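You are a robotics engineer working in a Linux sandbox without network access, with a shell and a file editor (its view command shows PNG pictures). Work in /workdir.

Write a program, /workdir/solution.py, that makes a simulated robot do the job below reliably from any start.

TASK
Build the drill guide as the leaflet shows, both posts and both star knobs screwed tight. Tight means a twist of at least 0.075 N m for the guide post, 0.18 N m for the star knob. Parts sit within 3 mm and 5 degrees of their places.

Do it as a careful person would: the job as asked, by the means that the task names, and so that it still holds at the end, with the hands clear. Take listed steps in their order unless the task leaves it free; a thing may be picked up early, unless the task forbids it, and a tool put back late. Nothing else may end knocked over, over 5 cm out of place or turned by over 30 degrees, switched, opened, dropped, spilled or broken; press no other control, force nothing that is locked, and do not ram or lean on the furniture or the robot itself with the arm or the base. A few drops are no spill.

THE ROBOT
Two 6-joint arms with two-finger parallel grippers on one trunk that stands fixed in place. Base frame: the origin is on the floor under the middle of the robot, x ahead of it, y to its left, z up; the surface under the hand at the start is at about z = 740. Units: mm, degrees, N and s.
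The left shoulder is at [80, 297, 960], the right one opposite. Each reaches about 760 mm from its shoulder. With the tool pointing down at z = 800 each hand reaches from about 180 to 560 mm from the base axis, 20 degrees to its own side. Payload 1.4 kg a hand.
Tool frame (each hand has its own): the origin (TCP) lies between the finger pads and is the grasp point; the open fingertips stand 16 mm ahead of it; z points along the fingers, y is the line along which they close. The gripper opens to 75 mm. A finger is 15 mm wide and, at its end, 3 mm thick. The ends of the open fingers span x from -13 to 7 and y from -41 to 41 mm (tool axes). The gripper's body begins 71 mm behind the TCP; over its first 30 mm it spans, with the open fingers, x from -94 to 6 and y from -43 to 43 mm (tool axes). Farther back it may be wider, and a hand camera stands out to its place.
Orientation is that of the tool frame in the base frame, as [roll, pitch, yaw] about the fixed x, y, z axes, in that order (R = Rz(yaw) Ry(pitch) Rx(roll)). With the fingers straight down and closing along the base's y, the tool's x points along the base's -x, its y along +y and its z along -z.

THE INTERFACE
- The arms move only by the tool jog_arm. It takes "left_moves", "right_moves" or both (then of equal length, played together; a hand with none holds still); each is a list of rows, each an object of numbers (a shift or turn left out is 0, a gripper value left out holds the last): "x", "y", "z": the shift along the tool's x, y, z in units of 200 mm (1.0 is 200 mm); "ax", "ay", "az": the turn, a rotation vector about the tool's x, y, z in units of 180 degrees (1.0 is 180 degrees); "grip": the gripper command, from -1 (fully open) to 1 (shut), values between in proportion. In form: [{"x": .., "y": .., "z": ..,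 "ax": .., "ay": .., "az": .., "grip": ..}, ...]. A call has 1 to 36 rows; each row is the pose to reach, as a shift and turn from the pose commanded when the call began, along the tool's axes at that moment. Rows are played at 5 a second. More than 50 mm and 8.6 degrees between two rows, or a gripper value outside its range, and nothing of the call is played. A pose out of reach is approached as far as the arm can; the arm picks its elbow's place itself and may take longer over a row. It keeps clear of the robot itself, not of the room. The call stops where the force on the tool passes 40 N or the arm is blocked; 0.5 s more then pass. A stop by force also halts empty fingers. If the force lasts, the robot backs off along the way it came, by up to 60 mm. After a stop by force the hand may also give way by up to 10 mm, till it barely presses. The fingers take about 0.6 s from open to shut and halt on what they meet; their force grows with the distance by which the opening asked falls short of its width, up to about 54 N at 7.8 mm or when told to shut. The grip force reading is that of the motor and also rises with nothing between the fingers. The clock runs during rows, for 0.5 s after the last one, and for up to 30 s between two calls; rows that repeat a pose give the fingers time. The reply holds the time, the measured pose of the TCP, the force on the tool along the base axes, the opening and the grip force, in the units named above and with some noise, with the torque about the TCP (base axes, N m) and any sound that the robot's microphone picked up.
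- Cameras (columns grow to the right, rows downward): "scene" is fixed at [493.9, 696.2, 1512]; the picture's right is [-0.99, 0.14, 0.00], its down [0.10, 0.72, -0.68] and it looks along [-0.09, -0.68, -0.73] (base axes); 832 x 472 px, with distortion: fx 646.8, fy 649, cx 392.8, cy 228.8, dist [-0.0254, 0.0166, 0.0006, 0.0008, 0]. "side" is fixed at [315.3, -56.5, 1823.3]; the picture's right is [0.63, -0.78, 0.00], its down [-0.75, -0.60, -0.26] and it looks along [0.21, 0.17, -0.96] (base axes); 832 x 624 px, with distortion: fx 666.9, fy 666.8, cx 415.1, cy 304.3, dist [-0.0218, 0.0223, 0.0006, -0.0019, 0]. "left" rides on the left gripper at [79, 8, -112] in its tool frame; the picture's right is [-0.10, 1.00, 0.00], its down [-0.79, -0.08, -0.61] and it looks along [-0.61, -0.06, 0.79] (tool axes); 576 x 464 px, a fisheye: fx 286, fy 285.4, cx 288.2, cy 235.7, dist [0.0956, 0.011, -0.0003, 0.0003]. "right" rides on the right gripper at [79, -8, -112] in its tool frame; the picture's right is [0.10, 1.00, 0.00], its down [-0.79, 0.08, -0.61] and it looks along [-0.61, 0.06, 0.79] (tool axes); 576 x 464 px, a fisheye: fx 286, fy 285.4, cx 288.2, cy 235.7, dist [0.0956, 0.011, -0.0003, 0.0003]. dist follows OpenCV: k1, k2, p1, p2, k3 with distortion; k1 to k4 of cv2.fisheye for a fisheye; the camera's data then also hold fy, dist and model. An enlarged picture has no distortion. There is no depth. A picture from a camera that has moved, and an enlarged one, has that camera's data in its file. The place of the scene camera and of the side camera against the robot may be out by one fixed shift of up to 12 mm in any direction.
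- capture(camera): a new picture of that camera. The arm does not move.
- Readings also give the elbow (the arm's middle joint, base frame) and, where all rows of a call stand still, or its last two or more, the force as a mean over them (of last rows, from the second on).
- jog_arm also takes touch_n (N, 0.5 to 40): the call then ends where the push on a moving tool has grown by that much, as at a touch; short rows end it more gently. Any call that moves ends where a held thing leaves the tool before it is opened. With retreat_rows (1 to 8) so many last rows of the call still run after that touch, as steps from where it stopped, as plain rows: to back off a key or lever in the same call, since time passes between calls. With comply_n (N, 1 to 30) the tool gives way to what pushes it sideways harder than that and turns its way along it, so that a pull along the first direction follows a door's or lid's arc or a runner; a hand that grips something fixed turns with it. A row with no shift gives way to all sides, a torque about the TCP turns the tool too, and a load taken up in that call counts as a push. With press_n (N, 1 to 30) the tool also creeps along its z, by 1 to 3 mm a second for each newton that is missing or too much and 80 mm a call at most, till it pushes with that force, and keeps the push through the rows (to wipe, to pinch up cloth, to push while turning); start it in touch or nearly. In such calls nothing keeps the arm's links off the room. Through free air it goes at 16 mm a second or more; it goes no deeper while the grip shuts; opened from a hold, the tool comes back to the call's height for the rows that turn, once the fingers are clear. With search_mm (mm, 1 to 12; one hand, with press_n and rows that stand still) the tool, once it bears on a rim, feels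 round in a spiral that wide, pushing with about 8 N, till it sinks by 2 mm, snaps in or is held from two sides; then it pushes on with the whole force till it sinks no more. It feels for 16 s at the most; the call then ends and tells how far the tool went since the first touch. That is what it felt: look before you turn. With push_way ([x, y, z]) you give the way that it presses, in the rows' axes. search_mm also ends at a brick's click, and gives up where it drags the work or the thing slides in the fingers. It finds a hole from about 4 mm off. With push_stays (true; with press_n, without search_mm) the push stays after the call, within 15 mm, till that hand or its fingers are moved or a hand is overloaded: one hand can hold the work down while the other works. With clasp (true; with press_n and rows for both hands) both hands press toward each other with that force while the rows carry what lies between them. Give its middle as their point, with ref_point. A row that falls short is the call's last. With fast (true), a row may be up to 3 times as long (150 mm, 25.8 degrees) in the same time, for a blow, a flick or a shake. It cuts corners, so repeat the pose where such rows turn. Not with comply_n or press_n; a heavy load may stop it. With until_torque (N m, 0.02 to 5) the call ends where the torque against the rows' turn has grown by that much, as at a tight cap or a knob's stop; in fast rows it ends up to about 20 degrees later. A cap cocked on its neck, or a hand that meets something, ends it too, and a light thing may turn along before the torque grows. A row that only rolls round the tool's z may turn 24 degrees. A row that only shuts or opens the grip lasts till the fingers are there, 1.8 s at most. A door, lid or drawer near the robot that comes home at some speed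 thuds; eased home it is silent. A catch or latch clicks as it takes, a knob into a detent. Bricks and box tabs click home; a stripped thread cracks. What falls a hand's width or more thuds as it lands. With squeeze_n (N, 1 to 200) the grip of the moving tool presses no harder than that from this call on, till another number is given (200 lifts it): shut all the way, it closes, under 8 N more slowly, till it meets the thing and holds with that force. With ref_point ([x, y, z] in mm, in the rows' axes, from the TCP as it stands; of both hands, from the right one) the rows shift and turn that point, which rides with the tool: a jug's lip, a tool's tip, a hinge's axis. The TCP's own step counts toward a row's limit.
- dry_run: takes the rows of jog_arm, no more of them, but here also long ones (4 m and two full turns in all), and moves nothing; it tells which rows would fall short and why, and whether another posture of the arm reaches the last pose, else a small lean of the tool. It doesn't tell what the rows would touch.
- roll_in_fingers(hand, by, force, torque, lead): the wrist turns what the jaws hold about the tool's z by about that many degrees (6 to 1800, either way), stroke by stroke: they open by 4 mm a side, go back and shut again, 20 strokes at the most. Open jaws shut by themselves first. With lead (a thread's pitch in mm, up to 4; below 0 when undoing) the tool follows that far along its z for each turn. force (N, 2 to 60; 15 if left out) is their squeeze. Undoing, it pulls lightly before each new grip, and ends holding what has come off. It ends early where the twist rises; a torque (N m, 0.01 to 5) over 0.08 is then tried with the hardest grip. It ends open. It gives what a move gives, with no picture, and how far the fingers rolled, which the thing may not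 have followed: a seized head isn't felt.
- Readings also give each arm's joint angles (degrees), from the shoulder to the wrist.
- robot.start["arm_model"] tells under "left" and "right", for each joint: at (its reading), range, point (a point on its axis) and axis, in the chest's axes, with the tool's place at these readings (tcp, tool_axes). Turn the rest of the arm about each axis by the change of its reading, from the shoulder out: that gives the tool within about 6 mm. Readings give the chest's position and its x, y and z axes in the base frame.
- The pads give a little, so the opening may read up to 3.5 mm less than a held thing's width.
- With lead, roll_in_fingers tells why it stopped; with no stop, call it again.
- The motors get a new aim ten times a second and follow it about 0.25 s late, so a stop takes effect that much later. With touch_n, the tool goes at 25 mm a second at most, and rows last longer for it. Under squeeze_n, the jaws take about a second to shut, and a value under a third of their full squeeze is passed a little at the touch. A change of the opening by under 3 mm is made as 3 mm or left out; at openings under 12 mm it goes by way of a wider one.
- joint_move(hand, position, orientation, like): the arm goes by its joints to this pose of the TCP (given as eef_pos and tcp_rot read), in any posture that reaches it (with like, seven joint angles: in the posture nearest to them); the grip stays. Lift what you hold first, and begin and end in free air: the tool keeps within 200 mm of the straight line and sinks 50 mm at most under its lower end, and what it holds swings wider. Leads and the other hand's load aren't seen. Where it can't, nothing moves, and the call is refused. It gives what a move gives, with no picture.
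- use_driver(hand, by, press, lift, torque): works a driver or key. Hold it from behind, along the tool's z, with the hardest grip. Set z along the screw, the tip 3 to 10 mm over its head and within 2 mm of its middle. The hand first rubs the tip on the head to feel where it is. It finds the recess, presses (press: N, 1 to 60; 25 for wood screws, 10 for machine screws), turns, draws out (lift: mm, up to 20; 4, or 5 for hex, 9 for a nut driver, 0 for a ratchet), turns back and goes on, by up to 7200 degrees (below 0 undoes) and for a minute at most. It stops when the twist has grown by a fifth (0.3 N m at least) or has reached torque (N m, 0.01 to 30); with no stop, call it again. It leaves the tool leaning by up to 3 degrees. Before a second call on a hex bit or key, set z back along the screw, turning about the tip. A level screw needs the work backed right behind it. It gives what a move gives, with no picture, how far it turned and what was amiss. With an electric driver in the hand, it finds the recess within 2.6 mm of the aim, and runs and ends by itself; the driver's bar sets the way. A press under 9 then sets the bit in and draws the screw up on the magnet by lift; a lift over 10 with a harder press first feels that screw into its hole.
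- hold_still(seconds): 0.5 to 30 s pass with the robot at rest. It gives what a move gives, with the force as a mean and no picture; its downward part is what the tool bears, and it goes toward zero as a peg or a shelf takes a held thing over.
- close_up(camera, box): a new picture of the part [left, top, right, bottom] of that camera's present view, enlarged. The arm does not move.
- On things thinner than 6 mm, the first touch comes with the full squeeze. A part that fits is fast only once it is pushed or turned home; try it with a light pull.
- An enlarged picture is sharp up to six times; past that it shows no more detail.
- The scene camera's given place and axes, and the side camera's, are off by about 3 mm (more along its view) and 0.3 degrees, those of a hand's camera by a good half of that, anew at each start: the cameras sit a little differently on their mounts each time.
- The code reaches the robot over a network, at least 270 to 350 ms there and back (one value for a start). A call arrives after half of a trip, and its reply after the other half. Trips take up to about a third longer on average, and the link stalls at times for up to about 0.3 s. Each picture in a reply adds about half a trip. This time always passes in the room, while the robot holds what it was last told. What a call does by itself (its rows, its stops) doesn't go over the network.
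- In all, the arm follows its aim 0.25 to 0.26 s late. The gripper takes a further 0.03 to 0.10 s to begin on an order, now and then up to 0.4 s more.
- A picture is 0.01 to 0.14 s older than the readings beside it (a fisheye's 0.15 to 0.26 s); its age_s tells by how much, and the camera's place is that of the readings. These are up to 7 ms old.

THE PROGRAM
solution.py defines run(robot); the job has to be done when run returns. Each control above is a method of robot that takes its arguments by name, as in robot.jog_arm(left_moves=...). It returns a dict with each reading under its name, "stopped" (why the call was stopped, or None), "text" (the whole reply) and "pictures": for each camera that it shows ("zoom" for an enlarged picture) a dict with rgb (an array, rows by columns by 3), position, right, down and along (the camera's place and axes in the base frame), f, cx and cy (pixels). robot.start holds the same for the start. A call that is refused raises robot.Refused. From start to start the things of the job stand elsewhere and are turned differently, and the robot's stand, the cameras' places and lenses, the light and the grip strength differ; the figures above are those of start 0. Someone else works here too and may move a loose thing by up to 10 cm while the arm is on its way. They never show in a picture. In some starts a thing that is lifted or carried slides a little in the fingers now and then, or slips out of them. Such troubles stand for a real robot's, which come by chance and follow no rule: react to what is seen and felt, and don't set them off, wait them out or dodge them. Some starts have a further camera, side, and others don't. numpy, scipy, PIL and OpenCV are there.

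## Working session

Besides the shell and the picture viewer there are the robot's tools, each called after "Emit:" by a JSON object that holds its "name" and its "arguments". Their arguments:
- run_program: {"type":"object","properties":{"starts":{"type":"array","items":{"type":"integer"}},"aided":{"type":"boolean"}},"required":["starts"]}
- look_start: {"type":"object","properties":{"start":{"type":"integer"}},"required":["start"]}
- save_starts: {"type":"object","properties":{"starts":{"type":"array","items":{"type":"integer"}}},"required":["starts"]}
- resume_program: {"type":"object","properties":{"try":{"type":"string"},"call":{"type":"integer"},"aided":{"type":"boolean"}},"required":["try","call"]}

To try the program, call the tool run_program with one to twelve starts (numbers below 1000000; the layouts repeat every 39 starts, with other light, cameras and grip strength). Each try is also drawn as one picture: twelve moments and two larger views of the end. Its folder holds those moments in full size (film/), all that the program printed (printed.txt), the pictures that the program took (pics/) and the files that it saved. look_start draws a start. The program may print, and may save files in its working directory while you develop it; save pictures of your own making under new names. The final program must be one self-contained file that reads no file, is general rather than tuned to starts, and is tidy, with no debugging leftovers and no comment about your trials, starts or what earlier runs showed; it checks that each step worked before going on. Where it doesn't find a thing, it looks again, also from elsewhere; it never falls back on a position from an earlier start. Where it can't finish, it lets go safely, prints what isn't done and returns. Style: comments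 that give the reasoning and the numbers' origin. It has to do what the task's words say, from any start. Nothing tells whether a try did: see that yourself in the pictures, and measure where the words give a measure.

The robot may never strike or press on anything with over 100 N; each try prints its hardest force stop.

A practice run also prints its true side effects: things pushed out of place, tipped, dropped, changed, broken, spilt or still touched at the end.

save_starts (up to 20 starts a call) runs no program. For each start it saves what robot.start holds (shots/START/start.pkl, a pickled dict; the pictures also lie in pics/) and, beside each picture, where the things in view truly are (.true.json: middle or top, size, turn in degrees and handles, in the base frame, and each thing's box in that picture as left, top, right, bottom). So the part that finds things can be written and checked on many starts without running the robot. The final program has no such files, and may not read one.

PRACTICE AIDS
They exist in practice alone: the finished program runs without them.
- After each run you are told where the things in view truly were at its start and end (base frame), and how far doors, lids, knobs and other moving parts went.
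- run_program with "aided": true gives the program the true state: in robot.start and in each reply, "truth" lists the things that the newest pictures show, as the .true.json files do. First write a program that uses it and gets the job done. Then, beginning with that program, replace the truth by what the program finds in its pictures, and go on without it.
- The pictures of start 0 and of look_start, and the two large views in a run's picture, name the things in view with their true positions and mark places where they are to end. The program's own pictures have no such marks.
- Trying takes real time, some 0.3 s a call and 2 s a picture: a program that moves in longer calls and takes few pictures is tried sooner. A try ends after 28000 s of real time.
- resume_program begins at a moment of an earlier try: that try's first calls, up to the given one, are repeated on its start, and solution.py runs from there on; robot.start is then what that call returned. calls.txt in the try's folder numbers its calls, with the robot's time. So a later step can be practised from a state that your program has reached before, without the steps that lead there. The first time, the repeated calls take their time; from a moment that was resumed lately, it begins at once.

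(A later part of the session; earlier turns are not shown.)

```bash
cd /workdir && cat src/e_hands.py src/f_job.py; cat dev/dbg.py dev/x8.py lg.sh
```

```text
# ---------------------------------------------------------------------------------------------
# Taking parts and putting them in place
# ---------------------------------------------------------------------------------------------

TIP = np.array([0.0, 0.0, 12.0])    # the middle of the fingertips' pads, in the tool frame
TILTS = (0, 10, 20, 28, 36, 44, 52)
ALL_ROUND = range(0, 360, 10)
CREEP = 3.05    # mm that a press of 6 N or more goes through free air in one row


class Grip:
    """How a kind of part is held: its width between the pads, how high over its foot the fingers
    end, the squeeze, the hand's best tilt, and the ways that it may point in the part's frame."""

    def __init__(self, width, low, squeeze, tilt=10, azimuths=ALL_ROUND):
        self.width, self.low, self.squeeze, self.tilt, self.azimuths = width, low, squeeze, tilt, azimuths
        self.opening = min(width + 14, 75)

    def way(self, azimuth, tilt):
        """The tool's pose in the part's frame."""
        c, s = np.cos(tilt * DEG), np.sin(tilt * DEG)
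        if self.low is None:    # a post: as low as leaves 13 mm between its top and the gripper
            height = POST_LENGTH - 46 / c - TIP[2] * c
        else:                   # the fingertip's lowest corner is 4 mm beyond TIP and 6 mm aside
            height = self.low + 4 * c + 6 * s
        return tool_pose(UP * height, azimuth, tilt) @ shift(*-TIP)


# At a tilt of 10 degrees a push from below goes through the wrist's axes. At other tilts the soft
# wrist gives way, and the part is carried sideways. Seats want more tilt: with it the hand can
# take them farther down their posts.
GRIPS = {
    "insert": Grip(44, 13.5, 35), "bush": Grip(18.8, 22.5, 40), "post": Grip(12, None, 45),
    "seat": Grip(26, 2.5, 25, 42), "spring": Grip(19.4, 28, 18, 22), "knob": Grip(29, 7, 35),
    "carriage": Grip(10, 89, 54, 15, range(0, 360, 60)),    # by two flats of its shank
    "yoke": Grip(71.7, 3, 40, 10, [a + b for a in (0, 180) for b in range(-50, 51, 10)]),
}


class Place:
    """Where a part belongs, in the frame of the base. Coming down, the part's point that is under
    above its foot first meets the work at the height level, at each x in mouths. A threaded part
    stands short of home by thread until it is screwed."""

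    def __init__(self, base, kind, x, z, level, mouths=None, under=0.0, thread=0.0):
        self.base, self.kind, self.local, self.thread = base, kind, shift(x, 0, z), thread
        self.under, self.entry = under, level - z - under
        self.mouths = [shift(m, 0, level) for m in mouths or [x]]
        self.turns = (0, 180) if mouths else ALL_ROUND
        self.falls = kind in ("seat", "spring")     # it is let go on its post, and slides home
        self.part = None

    @property
    def pose(self):
        return self.base.pose @ self.local

    def watched(self):
        """For each mouth, the corners of the space round it."""
        corners = list(itertools.product((-13, 13), (-13, 13), (-10, 22)))
        return [apply(self.base.pose @ mouth, corners) for mouth in self.mouths]

    def miss(self, part):
        """How far the part is from here: mm sideways, mm above, and degrees of lean."""
        T = inv(self.pose) @ part.pose
        return norm(T[:2, 3]), T[2, 3], lean(T)


class Hands(Finder):
    # Planning --------------------------------------------------------------------------------

    def ease(self, arm, poses, gap, close):
        """How well the arm can work at all these poses: 0 with 14 mm of room and a straight wrist."""
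        postures = [arm.posture(T) for T in poses]
        if any(q is None for q in postures):
            return -np.inf
        room = min(self.room(arm, q, gap, 14, close, alone=True) for q in postures)
        if room < 2:
            return -np.inf
        q = postures[0]
        cramped = any(arm.posture(T, 8) is None for T in poses)
        return 6 * np.log(room / 14) - 1.5 * abs(q[5]) - 2 * abs(q[4] - np.pi / 2) - 3 * cramped

    def ease_of_taking(self, arm, part, way):
        close = [part] + ([part.parent] if part.parent else []) + self.of_kind("rest") * (part.kind == "carriage")
        T = part.pose @ way
        return self.ease(arm, [T, shift(z=35) @ T], GRIPS[part.kind].opening, close)

    def ease_of_putting(self, arm, part, place, way):
        """For the tool at that pose in the frame of the place."""
        close = [part] + [t for t in self.family(place.base) if t.kind != "post" or abs(t.local[0, 3] - place.local[0, 3]) < 70]
        heights = place.entry + 22, place.entry - 45 if place.falls else 0
        return self.ease(arm, [shift(z=h) @ place.pose @ way for h in heights], GRIPS[part.kind].opening, close)

    def plan(self, part, place):
        """The arm, and the tool's pose in the part's frame, that are best for taking and putting it."""
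        grip, best = GRIPS[part.kind], (-np.inf,)
        for arm in sorted(self.arms, key=lambda a: norm(a.shoulder - part.pose[:3, 3])):
            for cost, tilt in sorted((((tilt - grip.tilt) / 12) ** 2, tilt) for tilt in TILTS):
                @functools.cache
                def putting(azimuth):
                    return self.ease_of_putting(arm, part, place, grip.way(azimuth, tilt))

                for azimuth in grip.azimuths if -cost - 1 > best[0] else ():
                    score = self.ease_of_taking(arm, part, grip.way(azimuth, tilt)) - cost
                    if score > best[0]:
                        score += max(putting((azimuth + turn) % 360) for turn in place.turns)
                        best = max(best, (score, arm, grip.way(azimuth, tilt), tilt, azimuth), key=lambda b: b[0])
            if best[0] > -12:
                break
        if best[0] == -np.inf:
            raise Failed("no hand can bring the %s to its place" % part.kind)
        self.note("plan", part.kind, best[1].side, best[0], best[3:])  # DBG
        return best[1:3]

    def watch_from_aside(self, helper, points, things, keep_off):
        """Brings the free hand's camera to see the points from another side than the working hand's,
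        whose shapes at work are keep_off. False, with the hand parked, if there is no such place."""
        middle = points.mean(0)
        first = unit((middle - self.other(helper).camera.pose[:3, 3]) * [1, 1, 0])
        solids = self.other(helper).solids() + [(t.shape, t.pose) for t in self.things if t not in things]
        rated = []
        for azimuth, dip, far in itertools.product(range(-120, 121, 12), (15, 25, 38, 52), (220, 275, 330, 390)):
            way = apply(spun(azimuth), [np.cos(dip * DEG), 0, -np.sin(dip * DEG)])
            # The points are to appear 20 degrees above the picture's middle, clear of the fingers.
            T = tool_pose((0, 0, 0), azimuth, 90 - dip - 18)
            T = shift(*(middle - far * way - apply(T, helper.mount[:3, 3]))) @ T
            q = helper.posture(T)
            if q is not None and q[2] < 148 * DEG:      # folded farther, the arm meets the trunk
                across = abs(cross(first, unit(way * [1, 1, 0]))[2])
                rated.append((min(across, 0.95) - abs(dip - 25) / 150 - far / 600 - 0.05 * abs(q[5])
                              - hidden(points, middle - far * way, solids).mean(), T, q))
        for _, T, q in sorted(rated, key=lambda r: -r[0]):
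            if self.room(helper, q, 75) > 25 and clearance(helper.solids(q, 75), keep_off, 45) >= 45:
                self.travel(helper, T, 75)
                return True
        self.note("no viewpoint")  # DBG
        self.park(helper)
        return False

    # Taking ----------------------------------------------------------------------------------

    def loosen_grip(self, arm, slide, swing):
        """The held part may have slid (mm) and swung (degrees) in the plane of the pads."""
        back = inv(arm.held.local) @ shift(*TIP)
        self.belief.loosen(arm.held, adjoint(back) * np.r_[slide, 0.15, slide, np.array([0.3, swing, 0.6]) * DEG])

    def way_out(self, kind, T):
        """Tall parts are come at and left along the fingers, as their tops are in the way above."""
        return -T[:3, 2] if kind in ("post", "spring") else UP

    def grasp(self, arm, part, way):
        """Takes the part with the tool at that pose in the part's frame, and lifts it clear."""
        grip, expected = GRIPS[part.kind], part.pose
        out = self.way_out(part.kind, part.pose @ way)
        self.travel(arm, shift(*(50 * out)) @ part.pose @ way, grip.opening)
        # It, or something beside it, may have been moved while the hand was on its way.
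        self.belief.loosen(part, spread(1 if part.parent else 3, 0, 0, 2 * bool(part.shape.period)))
        self.scan(arm)
        if part not in self.look(arm, [part], border=25):
            raise Lost(part)
        if norm(part.pose[:3, 3] - expected[:3, 3]) > 25 or self.ease_of_taking(arm, part, way) == -np.inf:
            raise Failed("things have moved round the %s" % part.kind)
        for height, within, pace in ((20, 1.2, 0.5), (0, 0.8, 0.3)):
            self.settle(arm, shift(*(height * out)) @ part.pose @ way, within, pace=pace)
            if not self.look(arm, [part]) and part.missed:
                self.move(arm, shift(*((50 - height) * out)) @ arm.pose, pace=0.5)
                raise Lost(part)
        self.settle(arm, part.pose @ way, 1.5, pace=0.3)
        self.tell(part)  # DBG
        self.note("at grasp", difference(part.pose @ way, arm.pose) * [1, 1, 1, 57, 57, 57], arm.force)  # DBG
        self.set_gap(arm, 0, squeeze_n=grip.squeeze)
        self.note("closed", arm.gap, self.reply[arm.side + "_gripper_force"], arm.force)  # DBG
        if not grip.width - 4.5 < arm.gap < grip.width + 2.5:       # the pads give by up to 3.5 mm
            self.set_gap(arm, grip.opening)
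            self.move(arm, shift(*(50 * out)) @ arm.pose, pace=0.5)
            raise Failed("the fingers did not close on the %s" % part.kind)
        part.hand_over(arm)
        arm.held, arm.source = part, part.pose
        self.belief.loosen(part, spread(0.8, 0.5, 0.7, 2 * bool(part.shape.period)))
        self.move(arm, shift(*(45 * part.pose[:3, 2])) @ arm.pose, pace=0.3, rest=2)
        self.loosen_grip(arm, 1, 2)
        self.look(arm, [part])
        self.note("lifted", arm.gap, arm.force, difference(inv(way), part.local) * [1, 1, 1, 57, 57, 57])  # DBG
        self.tell(part)  # DBG

    # Putting ---------------------------------------------------------------------------------

    def lower(self, arm, goal, force=6):
        """Creeps down to the true pose goal, or until the hand pushes with that force."""
        for _ in range(4):
            before = arm.read
            path = arm.as_read(goal)[:3, 3] - before[:3, 3]
            depth = min(-path[2], 60)
            self.jog(arm, [arm.aim], rest=max(round(depth / CREEP), 2) - 1, press_n=force,
                     push_way=(unit(path) @ before[:3, :3]).tolist())
            self.note("  lower", depth, difference(before, arm.read) * [1, 1, 1, 57, 57, 57], arm.force)  # DBG
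            if depth < 60 or before[2, 3] - arm.read[2, 3] < depth - 8:
                break

    def put(self, arm, place):
        """Brings the held part over its place, lines it up by both hands' cameras, lowers it and lets go."""
        part, helper = arm.held, self.other(arm)
        ease, turn = max((self.ease_of_putting(arm, part, place, spun(turn) @ inv(part.local)), turn) for turn in place.turns)
        if ease == -np.inf:
            raise Failed("the %s lies too badly in the fingers" % part.kind)
        top = place.mouths[0][2, 3] > POST_LENGTH
        guides = [t for t in self.family(place.base) if t.kind in (("base", "post", "yoke") if top else ("base", "insert"))]

        def goal(height):
            return shift(z=height) @ place.pose @ spun(turn) @ inv(part.local)

        def watch():
            for eye, points in itertools.product(eyes, place.watched()):
                self.look(eye, guides + [part], points, 20)

        def tell(tag):  # DBG
            T = inv(place.pose @ spun(turn)) @ part.pose  # DBG
            self.note("  " + tag, T[:3, 3], rotvec(T) / DEG, "F", arm.force, "gap", arm.gap)  # DBG

        self.travel(arm, goal(place.entry + 22))
        self.belief.loosen(place.base, spread(1, 0, 0, 0.5))
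        self.loosen_grip(arm, 2, 3)
        found = self.look(arm, guides + [part])
        postures = [arm.posture(goal(h), -10) for h in (place.entry, max(place.entry - 100, 0))]
        at_work = [solid for q in postures if q is not None for solid in arm.solids(q)]
        eyes = [arm]
        if self.watch_from_aside(helper, np.vstack(place.watched()), guides + [part], at_work):
            eyes.append(helper)
            found += self.look(helper, guides + [part])
        if place.base not in found:
            raise Lost(place.base)
        lowest = place.thread
        if place.falls:
            # The hand can follow only until the top of the post nears the gripper.
            lowest = place.entry - 30
            while (q := arm.posture(goal(lowest - 2), 2)) is not None and self.room(arm, q, None, 10, guides) > 7:
                lowest -= 2
        point = apply(part.local, place.under * UP)
        for attempt in range(6):
            self.settle(arm, goal(place.entry + 5), 1.0, point, pace=0.3)
            watch()
            tell("seen")  # DBG
            self.settle(arm, goal(place.entry + 2), 0.45, point, 8, pace=0.3)
            tell("hover")  # DBG
            self.tell(part)  # DBG
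            self.lower(arm, goal(lowest - 8 * (not place.falls)))
            if place.miss(part)[1] > place.entry - 2:
                # It bears on a rim: feel round for the hole, and go on down.
                self.jog(arm, [arm.aim], rest=4, press_n=8, search_mm=2.5, push_way=(-arm.read[2, :3]).tolist())
                tell("searched")  # DBG
                if place.miss(part)[1] < place.entry - 2:
                    self.lower(arm, goal(lowest - 8 * (not place.falls)))
            tell("down")  # DBG
            self.belief.loosen(place.base, spread(0.7, 0, 0, 0.5))
            self.loosen_grip(arm, 1, 2)
            if not place.falls and place.miss(part)[1] < lowest + 3:
                for eye in eyes:
                    self.look(eye, guides + [part], apply(part.pose, part.shape.skin))
                tell("checked")  # DBG
            aside, above, _ = place.miss(part)
            if above < lowest + (10 if place.falls else 3) and aside < 4:
                break
            self.move(arm, shift(z=max(place.entry + 5 - above, 0)) @ arm.pose, pace=0.3)
        else:
            raise Failed("the %s would not go in" % part.kind)
        self.tell(part)  # DBG
        arm.held = None
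        self.set_gap(arm, GRIPS[part.kind].opening, rest=2)
        part.put(place.base, place.local @ shift(z=place.thread) @ spun(turn), spread(0.5, 1.5, 1, 2 * bool(part.shape.period)))
        self.belief.loosen(place.base, spread(1, 0, 0, 0.5))
        self.move(arm, shift(*(30 * self.way_out("post" if place.falls else part.kind, arm.pose))) @ arm.pose, pace=0.3)
        found = [t for eye in eyes for t in self.look(eye, guides + [part], apply(part.pose, part.shape.skin))]
        self.note("released", part in found, np.array(place.miss(part)))  # DBG
        self.tell(part)  # DBG
        place.part = part

    # Screwing --------------------------------------------------------------------------------

    def sweep(self, arm, place):
        """The best strokes round the part's axis: their score, tilt, first azimuth and length."""
        part, grip, best = place.part, GRIPS[place.kind], (0, 0, 0, 0)
        for tilt in TILTS[:5]:
            poses = [shift(*place.pose[:3, 3]) @ grip.way(a, tilt) for a in ALL_ROUND]
            postures = [arm.posture(T) for T in poses]
            free = [q is not None and arm.posture(shift(z=35) @ T) is not None
                    and self.room(arm, q, grip.opening, 6, [part], alone=True) > 5 for T, q in zip(poses, postures)]
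            for i in np.flatnonzero(free):
                n = 0
                while n < 16 and free[i - n - 1]:
                    n += 1
                roll = abs(postures[i - n // 2][5])
                best = max(best, (10 * n - 1.5 * abs(tilt - 10) - 10 * roll, tilt, 10 * i, 10 * n))
        return best

    def screw(self, place, pitch, tight, squeeze):
        """Turns the part clockwise, stroke by stroke, until it is home and the fingers slip on it."""
        part, grip = place.part, GRIPS[place.kind]
        (_, tilt, first, span), arm = max(((self.sweep(arm, place), arm) for arm in self.arms), key=lambda s: s[0])
        self.note("sweep", arm.side, tilt, first, span)  # DBG
        if span < 30:
            raise Failed("no room to turn the %s" % part.kind)
        helper = self.other(arm)

        def way(turned):
            return shift(*place.pose[:2, 3], part.pose[2, 3]) @ grip.way(first - turned, tilt)

        def arc(start, end):
            return [arm.as_read(way(a)) for a in np.linspace(start, end, 2 + int(abs(end - start) / 7.9))[1:]]

        def stroke(length, squeeze, **options):
            """Grips, turns, lets go and goes back. Returns how far the fingers turned."""
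            self.belief.loosen(place.base, spread(1, 0, 0, 1))
            self.belief.loosen(part, spread(0.05, 0.4, 0.1, 30 * bool(part.shape.period)))
            self.look(arm, guides + [part])
            self.settle(arm, way(0), 1.2, TIP, pace=0.5)
            self.set_gap(arm, 0, squeeze_n=squeeze, rest=0)
            if abs(arm.gap - grip.width + 1) > 3.5:
                self.set_gap(arm, grip.opening)
                raise Failed("the fingers did not close on the %s" % part.kind)
            before = arm.pose
            stopped = self.jog(arm, arc(0, length), rest=0, press_n=8, push_way=(-arm.read[2, :3]).tolist(), **options)
            turned = -difference(before, arm.pose)[5] / DEG
            self.note("stroke", squeeze, "%.0f" % turned, bool(stopped), self.reply[arm.side + "_wrist_torque"][2], "dz %.1f" % (arm.pose[2, 3] - before[2, 3]), "gap", arm.gap, "left %.2f" % place.miss(part)[1], self.true(part), self.true(place.base))  # DBG
            self.jog(arm, [arm.aim] + arc(turned, 0), grip.opening, rest=0)
            self.note("   after", self.true(part))  # DBG
            return turned, stopped

        self.park(helper)
        self.travel(arm, shift(*(30 * self.way_out(part.kind, way(0)))) @ way(0), grip.opening)
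        guides = [t for t in self.family(place.base) if t.kind in ("base", "yoke")]
        at_work = [solid for a in np.linspace(0, span, 7) for solid in arm.solids(arm.posture(way(a), -10))]
        foot = apply(place.pose, list(itertools.product((-16, 16), (-16, 16), (-5, 25))))
        watching = self.watch_from_aside(helper, foot, guides + [part], at_work)
        stops = 0
        for _ in range(int(2 * place.thread / pitch * 360 / span) + 6):
            turned, stopped = stroke(span, squeeze, until_torque=tight)
            part.local = part.local @ shift(z=-min(pitch * turned / 360, max(place.miss(part)[1], 0))) @ spun(-turned)
            stops = stops + 1 if stopped and turned < 40 else int(bool(stopped))
            if watching:
                self.look(helper, guides + [part], foot)
            if stops >= 2:
                break
        else:
            raise Failed("the %s did not come tight" % part.kind)
        for force in self.RAMP[part.kind]:  # DBG
            stroke(40, force)  # DBG
        self.move(arm, shift(*(30 * self.way_out(part.kind, arm.pose))) @ arm.pose, pace=0.3)


# ---------------------------------------------------------------------------------------------
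# The job
# ---------------------------------------------------------------------------------------------

POST_TOP = BOSS_TOP - POST_FOOT + POST_LENGTH
SHOULDER = BOSS_TOP - POST_FOOT + POST_SHOULDER
THREADS = {"post": (1.5, 0.1, 32), "knob": (1.0, 0.2, 28)}


class Job(Hands):
    def places(self, base):
        """The leaflet's steps, in their order."""
        both = (-POST_X, POST_X)
        return ([Place(base, "insert", 0, POCKET_FLOOR, 16), Place(base, "bush", 0, 9, 29)]
                + [Place(base, "post", x, BOSS_TOP - POST_FOOT, BOSS_TOP, thread=4.5) for x in both]
                + [Place(base, "seat", x, BOSS_TOP, POST_TOP) for x in both]
                + [Place(base, "spring", x, BOSS_TOP + 14, POST_TOP) for x in both]
                + [Place(base, "carriage", 0, 46, POST_TOP, both, under=49), Place(base, "yoke", 0, SHOULDER, POST_TOP, both)]
                + [Place(base, "knob", x, SHOULDER + 16, POST_TOP, thread=6) for x in both])

    def fetch(self, place):
        """Returns the arm that holds a part for the place, picking one up if need be."""
        for arm in self.arms:
            if arm.held:
                return arm
        parts = self.loose(place.kind) or [self.search(place.kind, place.pose[:3, 3])]
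        plans = []
        for part in parts:
            with contextlib.suppress(Failed):
                plans.append((*self.plan(part, place), part))
                break
        if not plans:
            raise Failed("no hand can bring a %s to its place" % place.kind)
        arm, way, part = plans[0]
        self.park(self.other(arm))
        self.grasp(arm, part, way)
        return arm

    def build_in(self, place):
        lost = None
        for attempt in range(6):
            try:
                if lost:
                    self.search(lost.kind, lost.pose[:3, 3])
                    lost = None
                if place.part is None:
                    self.put(self.fetch(place), place)
                if place.thread:
                    self.screw(place, *THREADS[place.kind])
                return
            except Failed as trouble:
                print("%s: %s" % (place.kind, trouble))
                self.note("FAILED", place.kind, trouble)  # DBG
                lost = getattr(trouble, "thing", None)
        raise Failed("the %s could not be fitted" % place.kind)
import sys; sys.path.insert(0,'/workdir/dev')
from core import *
import pickle,time
np.set_printoptions(suppress=True,linewidth=200,precision=2)
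KIND={'drill guide base':'base','centre insert':'insert','spring seat':'seat','top yoke':'yoke','chuck carriage':'carriage','star knob':'knob','return spring':'spring','guide post':'post','drill bush':'bush','post rack':'rack','carriage rest':'rest'}
def overlay(view,things,blockers,path=None,k=2,col=(0,255,0),img=None):
    if img is None:
        g=(view.rgb/255.)**0.7*255
        img=cv2.resize(g.astype(np.uint8),None,fx=k,fy=k,interpolation=cv2.INTER_CUBIC)
    for t in things:
        if t.kind=='rest': continue
        try: px=Fit(view,t,lambda:blockers(t)).outline(spacing=4)[0]
        except Exception as e: continue
        for x,y in px[view.within(px,0)]:
            cv2.circle(img,(int((x+.5)*k),int((y+.5)*k)),1 if k>1 else 0,col,-1)
    if path: cv2.imwrite(path,img[...,::-1])
    return img

import os
class Dev:
    """Mixed into the job in practice runs."""
    _log=None; _n=0; calls=0; clock=0; truth={}; DRAW=True
    def note(s,*a):
        if Dev._log is None: Dev._log=open('log.txt','w')
        print('%3d %5.0f'%(s.calls,s.clock),*[np.round(x,2) if isinstance(x,(float,np.ndarray,list)) and not (isinstance(x,list) and x and not isinstance(x[0],float)) else x for x in a],file=Dev._log,flush=True)
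    def call(s,name,**kw):
        r=super().call(name,**kw); s.calls+=1; s.clock=r.get('clock',s.clock)
        if r.get('stopped'): s.note('   STOP',name,r['stopped'][:110])
        for line in r['text'].split('\n'):
            if name not in('capture','close_up') and not line.startswith(('left','right','chest','clock','stopped')): s.note('   TEXT',line[:150])
        if 'truth' in r: s.truth=r['truth']
        s.reply=r
        return r
    def draw(s,view,things,found):
        if not s.DRAW: return
        bl=lambda t:s.blockers(view.arm,t)
        img=overlay(view,found,bl,k=1); img=overlay(view,[t for t in things if t not in found],bl,k=1,col=(255,0,255),img=img)
        os.makedirs('ov',exist_ok=True); Dev._n+=1; cv2.imwrite('ov/%04d_%s%d.jpg'%(s.calls,view.arm.side[0],Dev._n%10),img[...,::-1],[1,92])
    def tell(s,t):
        c=apply(t.pose,t.shape.bounds[0]); tr=[x for x in s.truth if KIND.get(x['name'])==t.kind]
        x=min(tr,key=lambda x:norm(np.array(x['centre'])-c)) if tr else None
        s.note('  ',t.kind,'believed',c,'foot %.1f lean %.1f'%(t.pose[2,3],lean(t.pose)),*(['true',x['centre'],x['foot_top_z'],x.get('tilt'),x['yaw']] if x else []))
    def true(s,t):
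        c=apply(t.pose,t.shape.bounds[0]); tr=[x for x in s.truth if KIND.get(x['name'])==t.kind]
        x=min(tr,key=lambda x:norm(np.array(x['centre'])-c)) if tr else None
        return x and '%s z%d t%s y%d'%([int(v) for v in x['centre'][:2]],x['foot_top_z'][0],x.get('tilt'),x['yaw'])
    def checkpoint(s,tag):
        r,s.robot=s.robot,None; rep,s.reply=getattr(s,'reply',None),None
        pickle.dump(s.__dict__,open('ck_%s.pkl'%tag,'wb')); s.robot=r; s.reply=rep; s.note('CHECKPOINT',tag,'call',s.calls)
    @classmethod
    def restore(cls,robot,run,tag):
        s=cls.__new__(cls); s.__dict__.update(pickle.load(open(f'/workdir/runs/{run}/ck_{tag}.pkl','rb'))); s.robot=robot; return s
    def from_truth(s):
        for t in s.robot.start['truth']:
            if t['name'] in KIND:
                s.things.append(Thing(s.belief,KIND[t['name']],None,shift(*t['centre'][:2],t['foot_top_z'][0])@spun(t['yaw']),spread(1.5,.1,.05,1*bool(SHAPES[KIND[t['name']]].period)) if KIND[t['name']]!='post' else spread(1,.3,1,0)))
        g=lambda k:[t for t in s.things if t.kind==k]
        if not g('rest'): s.things.append(Thing(s.belief,'rest',None,shift(z=-14)@g('carriage')[0].pose,spread(1,.1,.05,1)))
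        for t in g('post')+g('bush'): t.hand_over(g('rack')[0])
        g('carriage')[0].hand_over(g('rest')[0])
from dbg import *
class J(Dev,Job):
    RAMP={'post':(12,22,32,45,54,54),'knob':(12,18,25,32,40,54)}
def run(robot):
    s=J(robot); s.truth=robot.start['truth']; t0=time.time()
    s.survey()
    for p in s.places(s.of_kind('base')[0]):
        if p.kind in('post','yoke','knob'):
            s.note('=====',p.kind,'real %.0f'%(time.time()-t0)); s.build_in(p)
    for a in s.arms: s.park(a)
    s.note('real %.0f'%(time.time()-t0))
#!/bin/bash
grep -v -E "fit.*True|travel|finger" /workdir/runs/$1*/log.txt | sed -E 's/np.float64//g; s/ +/ /g; s/\[ /[/g; s/ \]/]/g' | cut -c1-${2:-150}
```

View /workdir/start0/pics/000_scene.png

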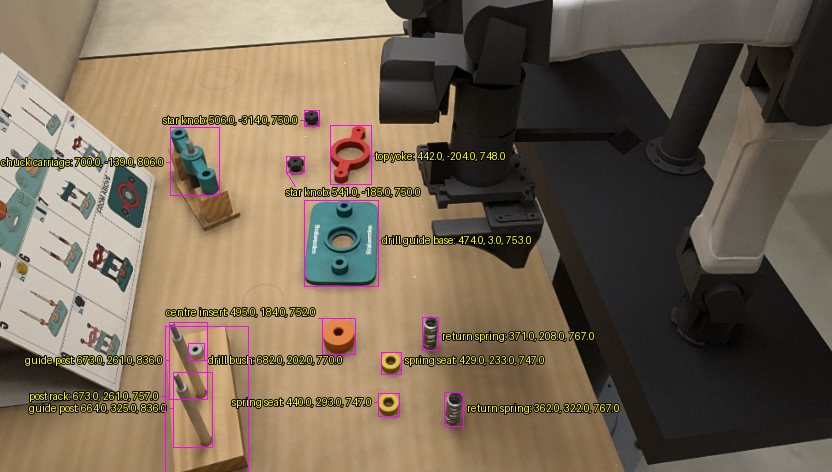

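```bash
cd /workdir && ls; ls runs | tail -30; ls pics | head -50; ls dev; ./lg.sh 023 170 | head -90
```

```text
build.sh
dev
lay.py
lg.sh
mont.py
pics
runs
shots
solution.py
src
src_v1
start0
003_start0
004_start0
005_start3
005_start6
006_start16
006_start3
007_start18
007_start19
007_start34
007_start9
008_start0
008_start3
009_start0
010_start3
011_start3
012_start3
013_start3
014_start3
015_start3
016_start3
017_start3
018_start3
019_start3
020_start3
021_start3
022_start0
023_start0
024_start0
m.png
scenes0.png
scenes1.png
__pycache__
col1.py
core.py
dbg.py
err1.pkl
err1.py
err2.py
exp_base.py
fr1.py
fr2.py
geo.py
grip1.py
grip2.py
grip3.py
meas1.py
off1.py
off2.py
off3.py
off4.py
t1.py
vis0.py
x1.py
x2.py
x3.py
x4.py
x5.py
x6.py
x7.py
x8.py
 4 2 try base [481.91 -6.27] 0.78
 4 2 fit right carriage sup 0.13 n 643 sur 0.5 col 0.78 False
 4 2 try carriage [439.9 -47.83] 0.00
 4 2 base believed [469.02 9.3 753.] foot 740.0 lean 0.0 true [474. 3. 753.] [740. 766.] 0 -98.0
 5 2 try carriage [689.5 -126.24] 0.81
 5 2 carriage believed [692.36 -134.28 805.99] foot 754.0 lean 0.0 true [700. -139. 806.] [754. 858.] 0 -65.0
 6 2 try yoke [437.03 -202.75] 0.78
 6 2 yoke believed [439.37 -198.89 748.02] foot 740.0 lean 0.0 true [442. -204. 748.] [740. 756.] 0 -111.0
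 7 2 try insert [488.89 190.47] 0.79
 7 2 insert believed [488.41 189.45 752.01] foot 740.0 lean 0.0 true [495. 184. 752.] [740. 764.] 0 -59.0
 8 2 try seat [422.13 237.52] 0.74
 8 2 seat believed [421.99 237.74 746.99] foot 740.0 lean 0.0 true [429. 233. 747.] [740. 754.] 0 -120.0
 9 2 try seat [432.39 297.8] 0.71
 9 2 seat believed [431.31 298.14 746.99] foot 740.0 lean 0.0 true [440. 293. 747.] [740. 754.] 0 -62.0
 9 2 rack guess [665. 267. 740.] 96 0.7
 10 2 fit right post sup 0.07 n 171 sur 0.5 col 1.00 False
 10 2 try rack [665. 267.] 0.34
 10 2 try rack [665. 267.] 0.64
 10 2 rack believed [673.34 263.7 757.] foot 740.0 lean 0.0 true [673. 261. 757.] [740. 774.] 0 -81.0
 10 2 post believed [674.71 265.5 836.54] foot 746.1 lean 1.4 true [673. 261. 836.] [746. 927.] 0 9.0
 10 2 post believed [665.37 330.08 836.54] foot 746.1 lean 1.6 true [664. 325. 836.] [746. 927.] 0 9.0
 10 2 bush believed [682.44 204.17 770.12] foot 754.1 lean 0.0 true [682. 202. 770.] [754. 786.] 0 -81.0
 11 2 try knob [498.06 -311.84] 0.71
 11 2 fit right spring sup 0.22 n 72 sur 0.2 col 1.00 False
 11 2 try spring [488.6 -308.19] 0.00
 11 2 knob believed [501.41 -311.67 749.92] foot 740.0 lean 0.0 true [506. -314. 750.] [740. 760.] 0 0.0
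 12 2 try knob [535.43 -182.35] 0.75
 12 2 fit right spring sup 0.25 n 71 sur 0.1 col 1.00 False
 12 2 try spring [524.47 -183.87] 0.00
 12 2 knob believed [537.15 -181.9 749.92] foot 740.0 lean 0.0 true [541. -185. 750.] [740. 760.] 0 31.0
 13 2 try spring [367.1 208.52] 0.63
 13 2 spring believed [369.57 212.38 767.49] foot 740.0 lean 0.0 true [371. 208. 767.] [740. 795.] 0 -65.0
 14 2 fit right spring sup 0.09 n 48 sur 1.4 col 1.00 False
 14 2 try spring [692.06 619.55] 0.00
 17 15 fit left carriage sup 0.32 n 36 sur 1.0 col 0.71 False
 17 15 fit left spring sup 0.24 n 44 sur 2.4 col 1.00 False
 18 15 try spring [357.81 324.38] 0.69
 18 15 spring believed [359.73 325.95 767.5] foot 740.0 lean 0.0 true [362. 322. 767.] [740. 795.] 0 -71.0
 19 15 try spring [366.43 212.79] 0.50
 19 15 spring believed [368.12 212.33 767.5] foot 740.0 lean 0.0 true [371. 208. 767.] [740. 795.] 0 -65.0
 23 22 fit left carriage sup 0.38 n 122 sur 2.9 col 0.72 False
 24 22 fit left carriage sup 0.26 n 614 sur 0.3 col 0.59 False
 24 22 try carriage [714.83 -95.01] 0.00
 25 22 fit left knob sup 0.15 n 97 sur 0.6 col 1.00 False
 25 22 try knob [542.49 645.65] 0.00
 25 22 fit left spring sup 0.09 n 70 sur 0.4 col 1.00 False
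 25 22 try spring [533.02 626.] 0.00
 25 22 ===== post real 31
 25 22 plan post left -8.23 (44, 80)
 29 30 fit left carriage sup 0.12 n 368 sur 0.4 col 0.47 False
 29 30 try carriage [721.83 -5.13] 0.00
 30 30 fit left knob sup 0.16 n 237 sur 0.7 col 1.00 False
 30 30 try knob [762.26 112.69] 0.00
 30 30 fit left spring sup 0.18 n 52 sur 0.9 col 1.00 False
 30 30 try spring [738.22 126.76] 0.00
 31 30 fit left spring sup 0.24 n 67 sur 0.2 col 1.00 False
 31 30 try spring [794.96 172.42] 0.00
 32 30 fit left knob sup 0.21 n 130 sur 0.3 col 1.00 False
 32 30 try knob [762.35 -133.27] 0.00
 39 40 post believed [663.23 264.67 837.49] foot 747.0 lean 0.2 true [673. 261. 836.] [746. 927.] 0 9.0
 39 40 at grasp [0.08 0.88 -1.63 0.15 0.11 0.05] [-4. 0.6 0.5]
 40 42 closed 11.2 45.5 [-0.68 -0.23 0.96]
 42 44 lifted 11.2 [-0.31 -0.17 -3.03] [0.61 -0.33 -2.66 0.13 0.73 0.13]
 42 44 post believed [659.62 267.63 877.06] foot 786.6 lean 1.8 true [670. 263. 875.] [784. 966.] 1 9.0
 50 57 seen [-1.07 0.21 17.01] [-0.08 0.49 -0.06] F [-2.6 1.8 -1.5] gap 11.2
 58 68 hover [-0.13 1.41 16.58] [0.15 -0.13 -0.01] F [-0.5 0.6 -1.7] gap 11.2
 58 68 post believed [457.2 -52.14 859.07] foot 768.6 lean 0.3 true [467. -58. 858.] [768. 949.] 0 -28.0
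 59 70 lower 20.58 [1.6 -1.7 -4.3 -0.46 -0.53 -0.07] [-1.41 0.96 4.97]
 60 73 STOP jog_arm stopped in row 5 (left hand): it sank and bears again, or is held from two sides; the commanded pose is now th
 60 73 TEXT the left tool went since the first touch: [-2.1, -5.3, -8.0]
 60 73 searched [8.32 9.86 5.15] [3.06 -1.39 -1.15] F [-1.66 0.45 6.] gap 11.2
 61 74 lower 8.92 [-0.7 1.1 -1.4 -0.19 -0.48 -0.85] [-2.25 -1.15 6.28]
 61 74 down [7.69 9.56 3.79] [3.53 -1.35 -2.01] F [-2.25 -1.15 6.28] gap 11.2
 62 74 fit left base sup 0.27 n 345 sur 4.8 col 0.85 False
 63 74 fit right base sup 0.17 n 625 sur 1.6 col 0.92 False
 63 74 checked [5.91 3.4 4.32] [0.04 -0.36 -2.22] F [-2.25 -1.15 6.28] gap 11.2
 70 84 fit left base sup 0.11 n 492 sur 3.0 col 0.84 False
 71 84 fit right base sup 0.17 n 1148 sur 1.1 col 0.81 False
 71 84 seen [0.97 0.62 17.79] [0.27 -0.36 0.31] F [-2.1 0.5 -1.9] gap 11.2
 79 95 hover [-0.32 1.05 15.48] [0.1 -0.14 0.24] F [-2.2 2.4 -1.5] gap 11.2
 79 95 post believed [456.76 -51.8 857.98] foot 767.5 lean 0.2 true [466. -56. 857.] [767. 948.] 0 -27.0
 80 97 lower 19.47 [0.4 -2.1 -14. -0.34 -0.37 -0.07] [-0.41 0.28 1.02]
 80 97 down [1.68 3.24 1.73] [0.59 -0.27 0.16] F [-0.41 0.28 1.02] gap 11.2
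 81 97 fit left base sup 0.18 n 348 sur 3.6 col 0.83 False
 82 97 fit right base sup 0.16 n 626 sur 2.1 col 0.86 False
 82 97 checked [2.14 3.69 2.4] [0.93 -0.55 0.28] F [-0.41 0.28 1.02] gap 11.2
 85 101 fit left base sup 0.08 n 470 sur 2.3 col 0.90 False
 86 101 fit right base sup 0.18 n 1150 sur 2.4 col 0.82 False
 86 101 seen [0.07 -1.52 17.48] [-0.28 -0.02 0.14] F [0.6 -0.2 -3.1] gap 11.2
 89 106 hover [-0.22 -0.18 15.62] [0.01 0.01 -0.19] F [-1.7 1.5 -0.6] gap 11.2
```

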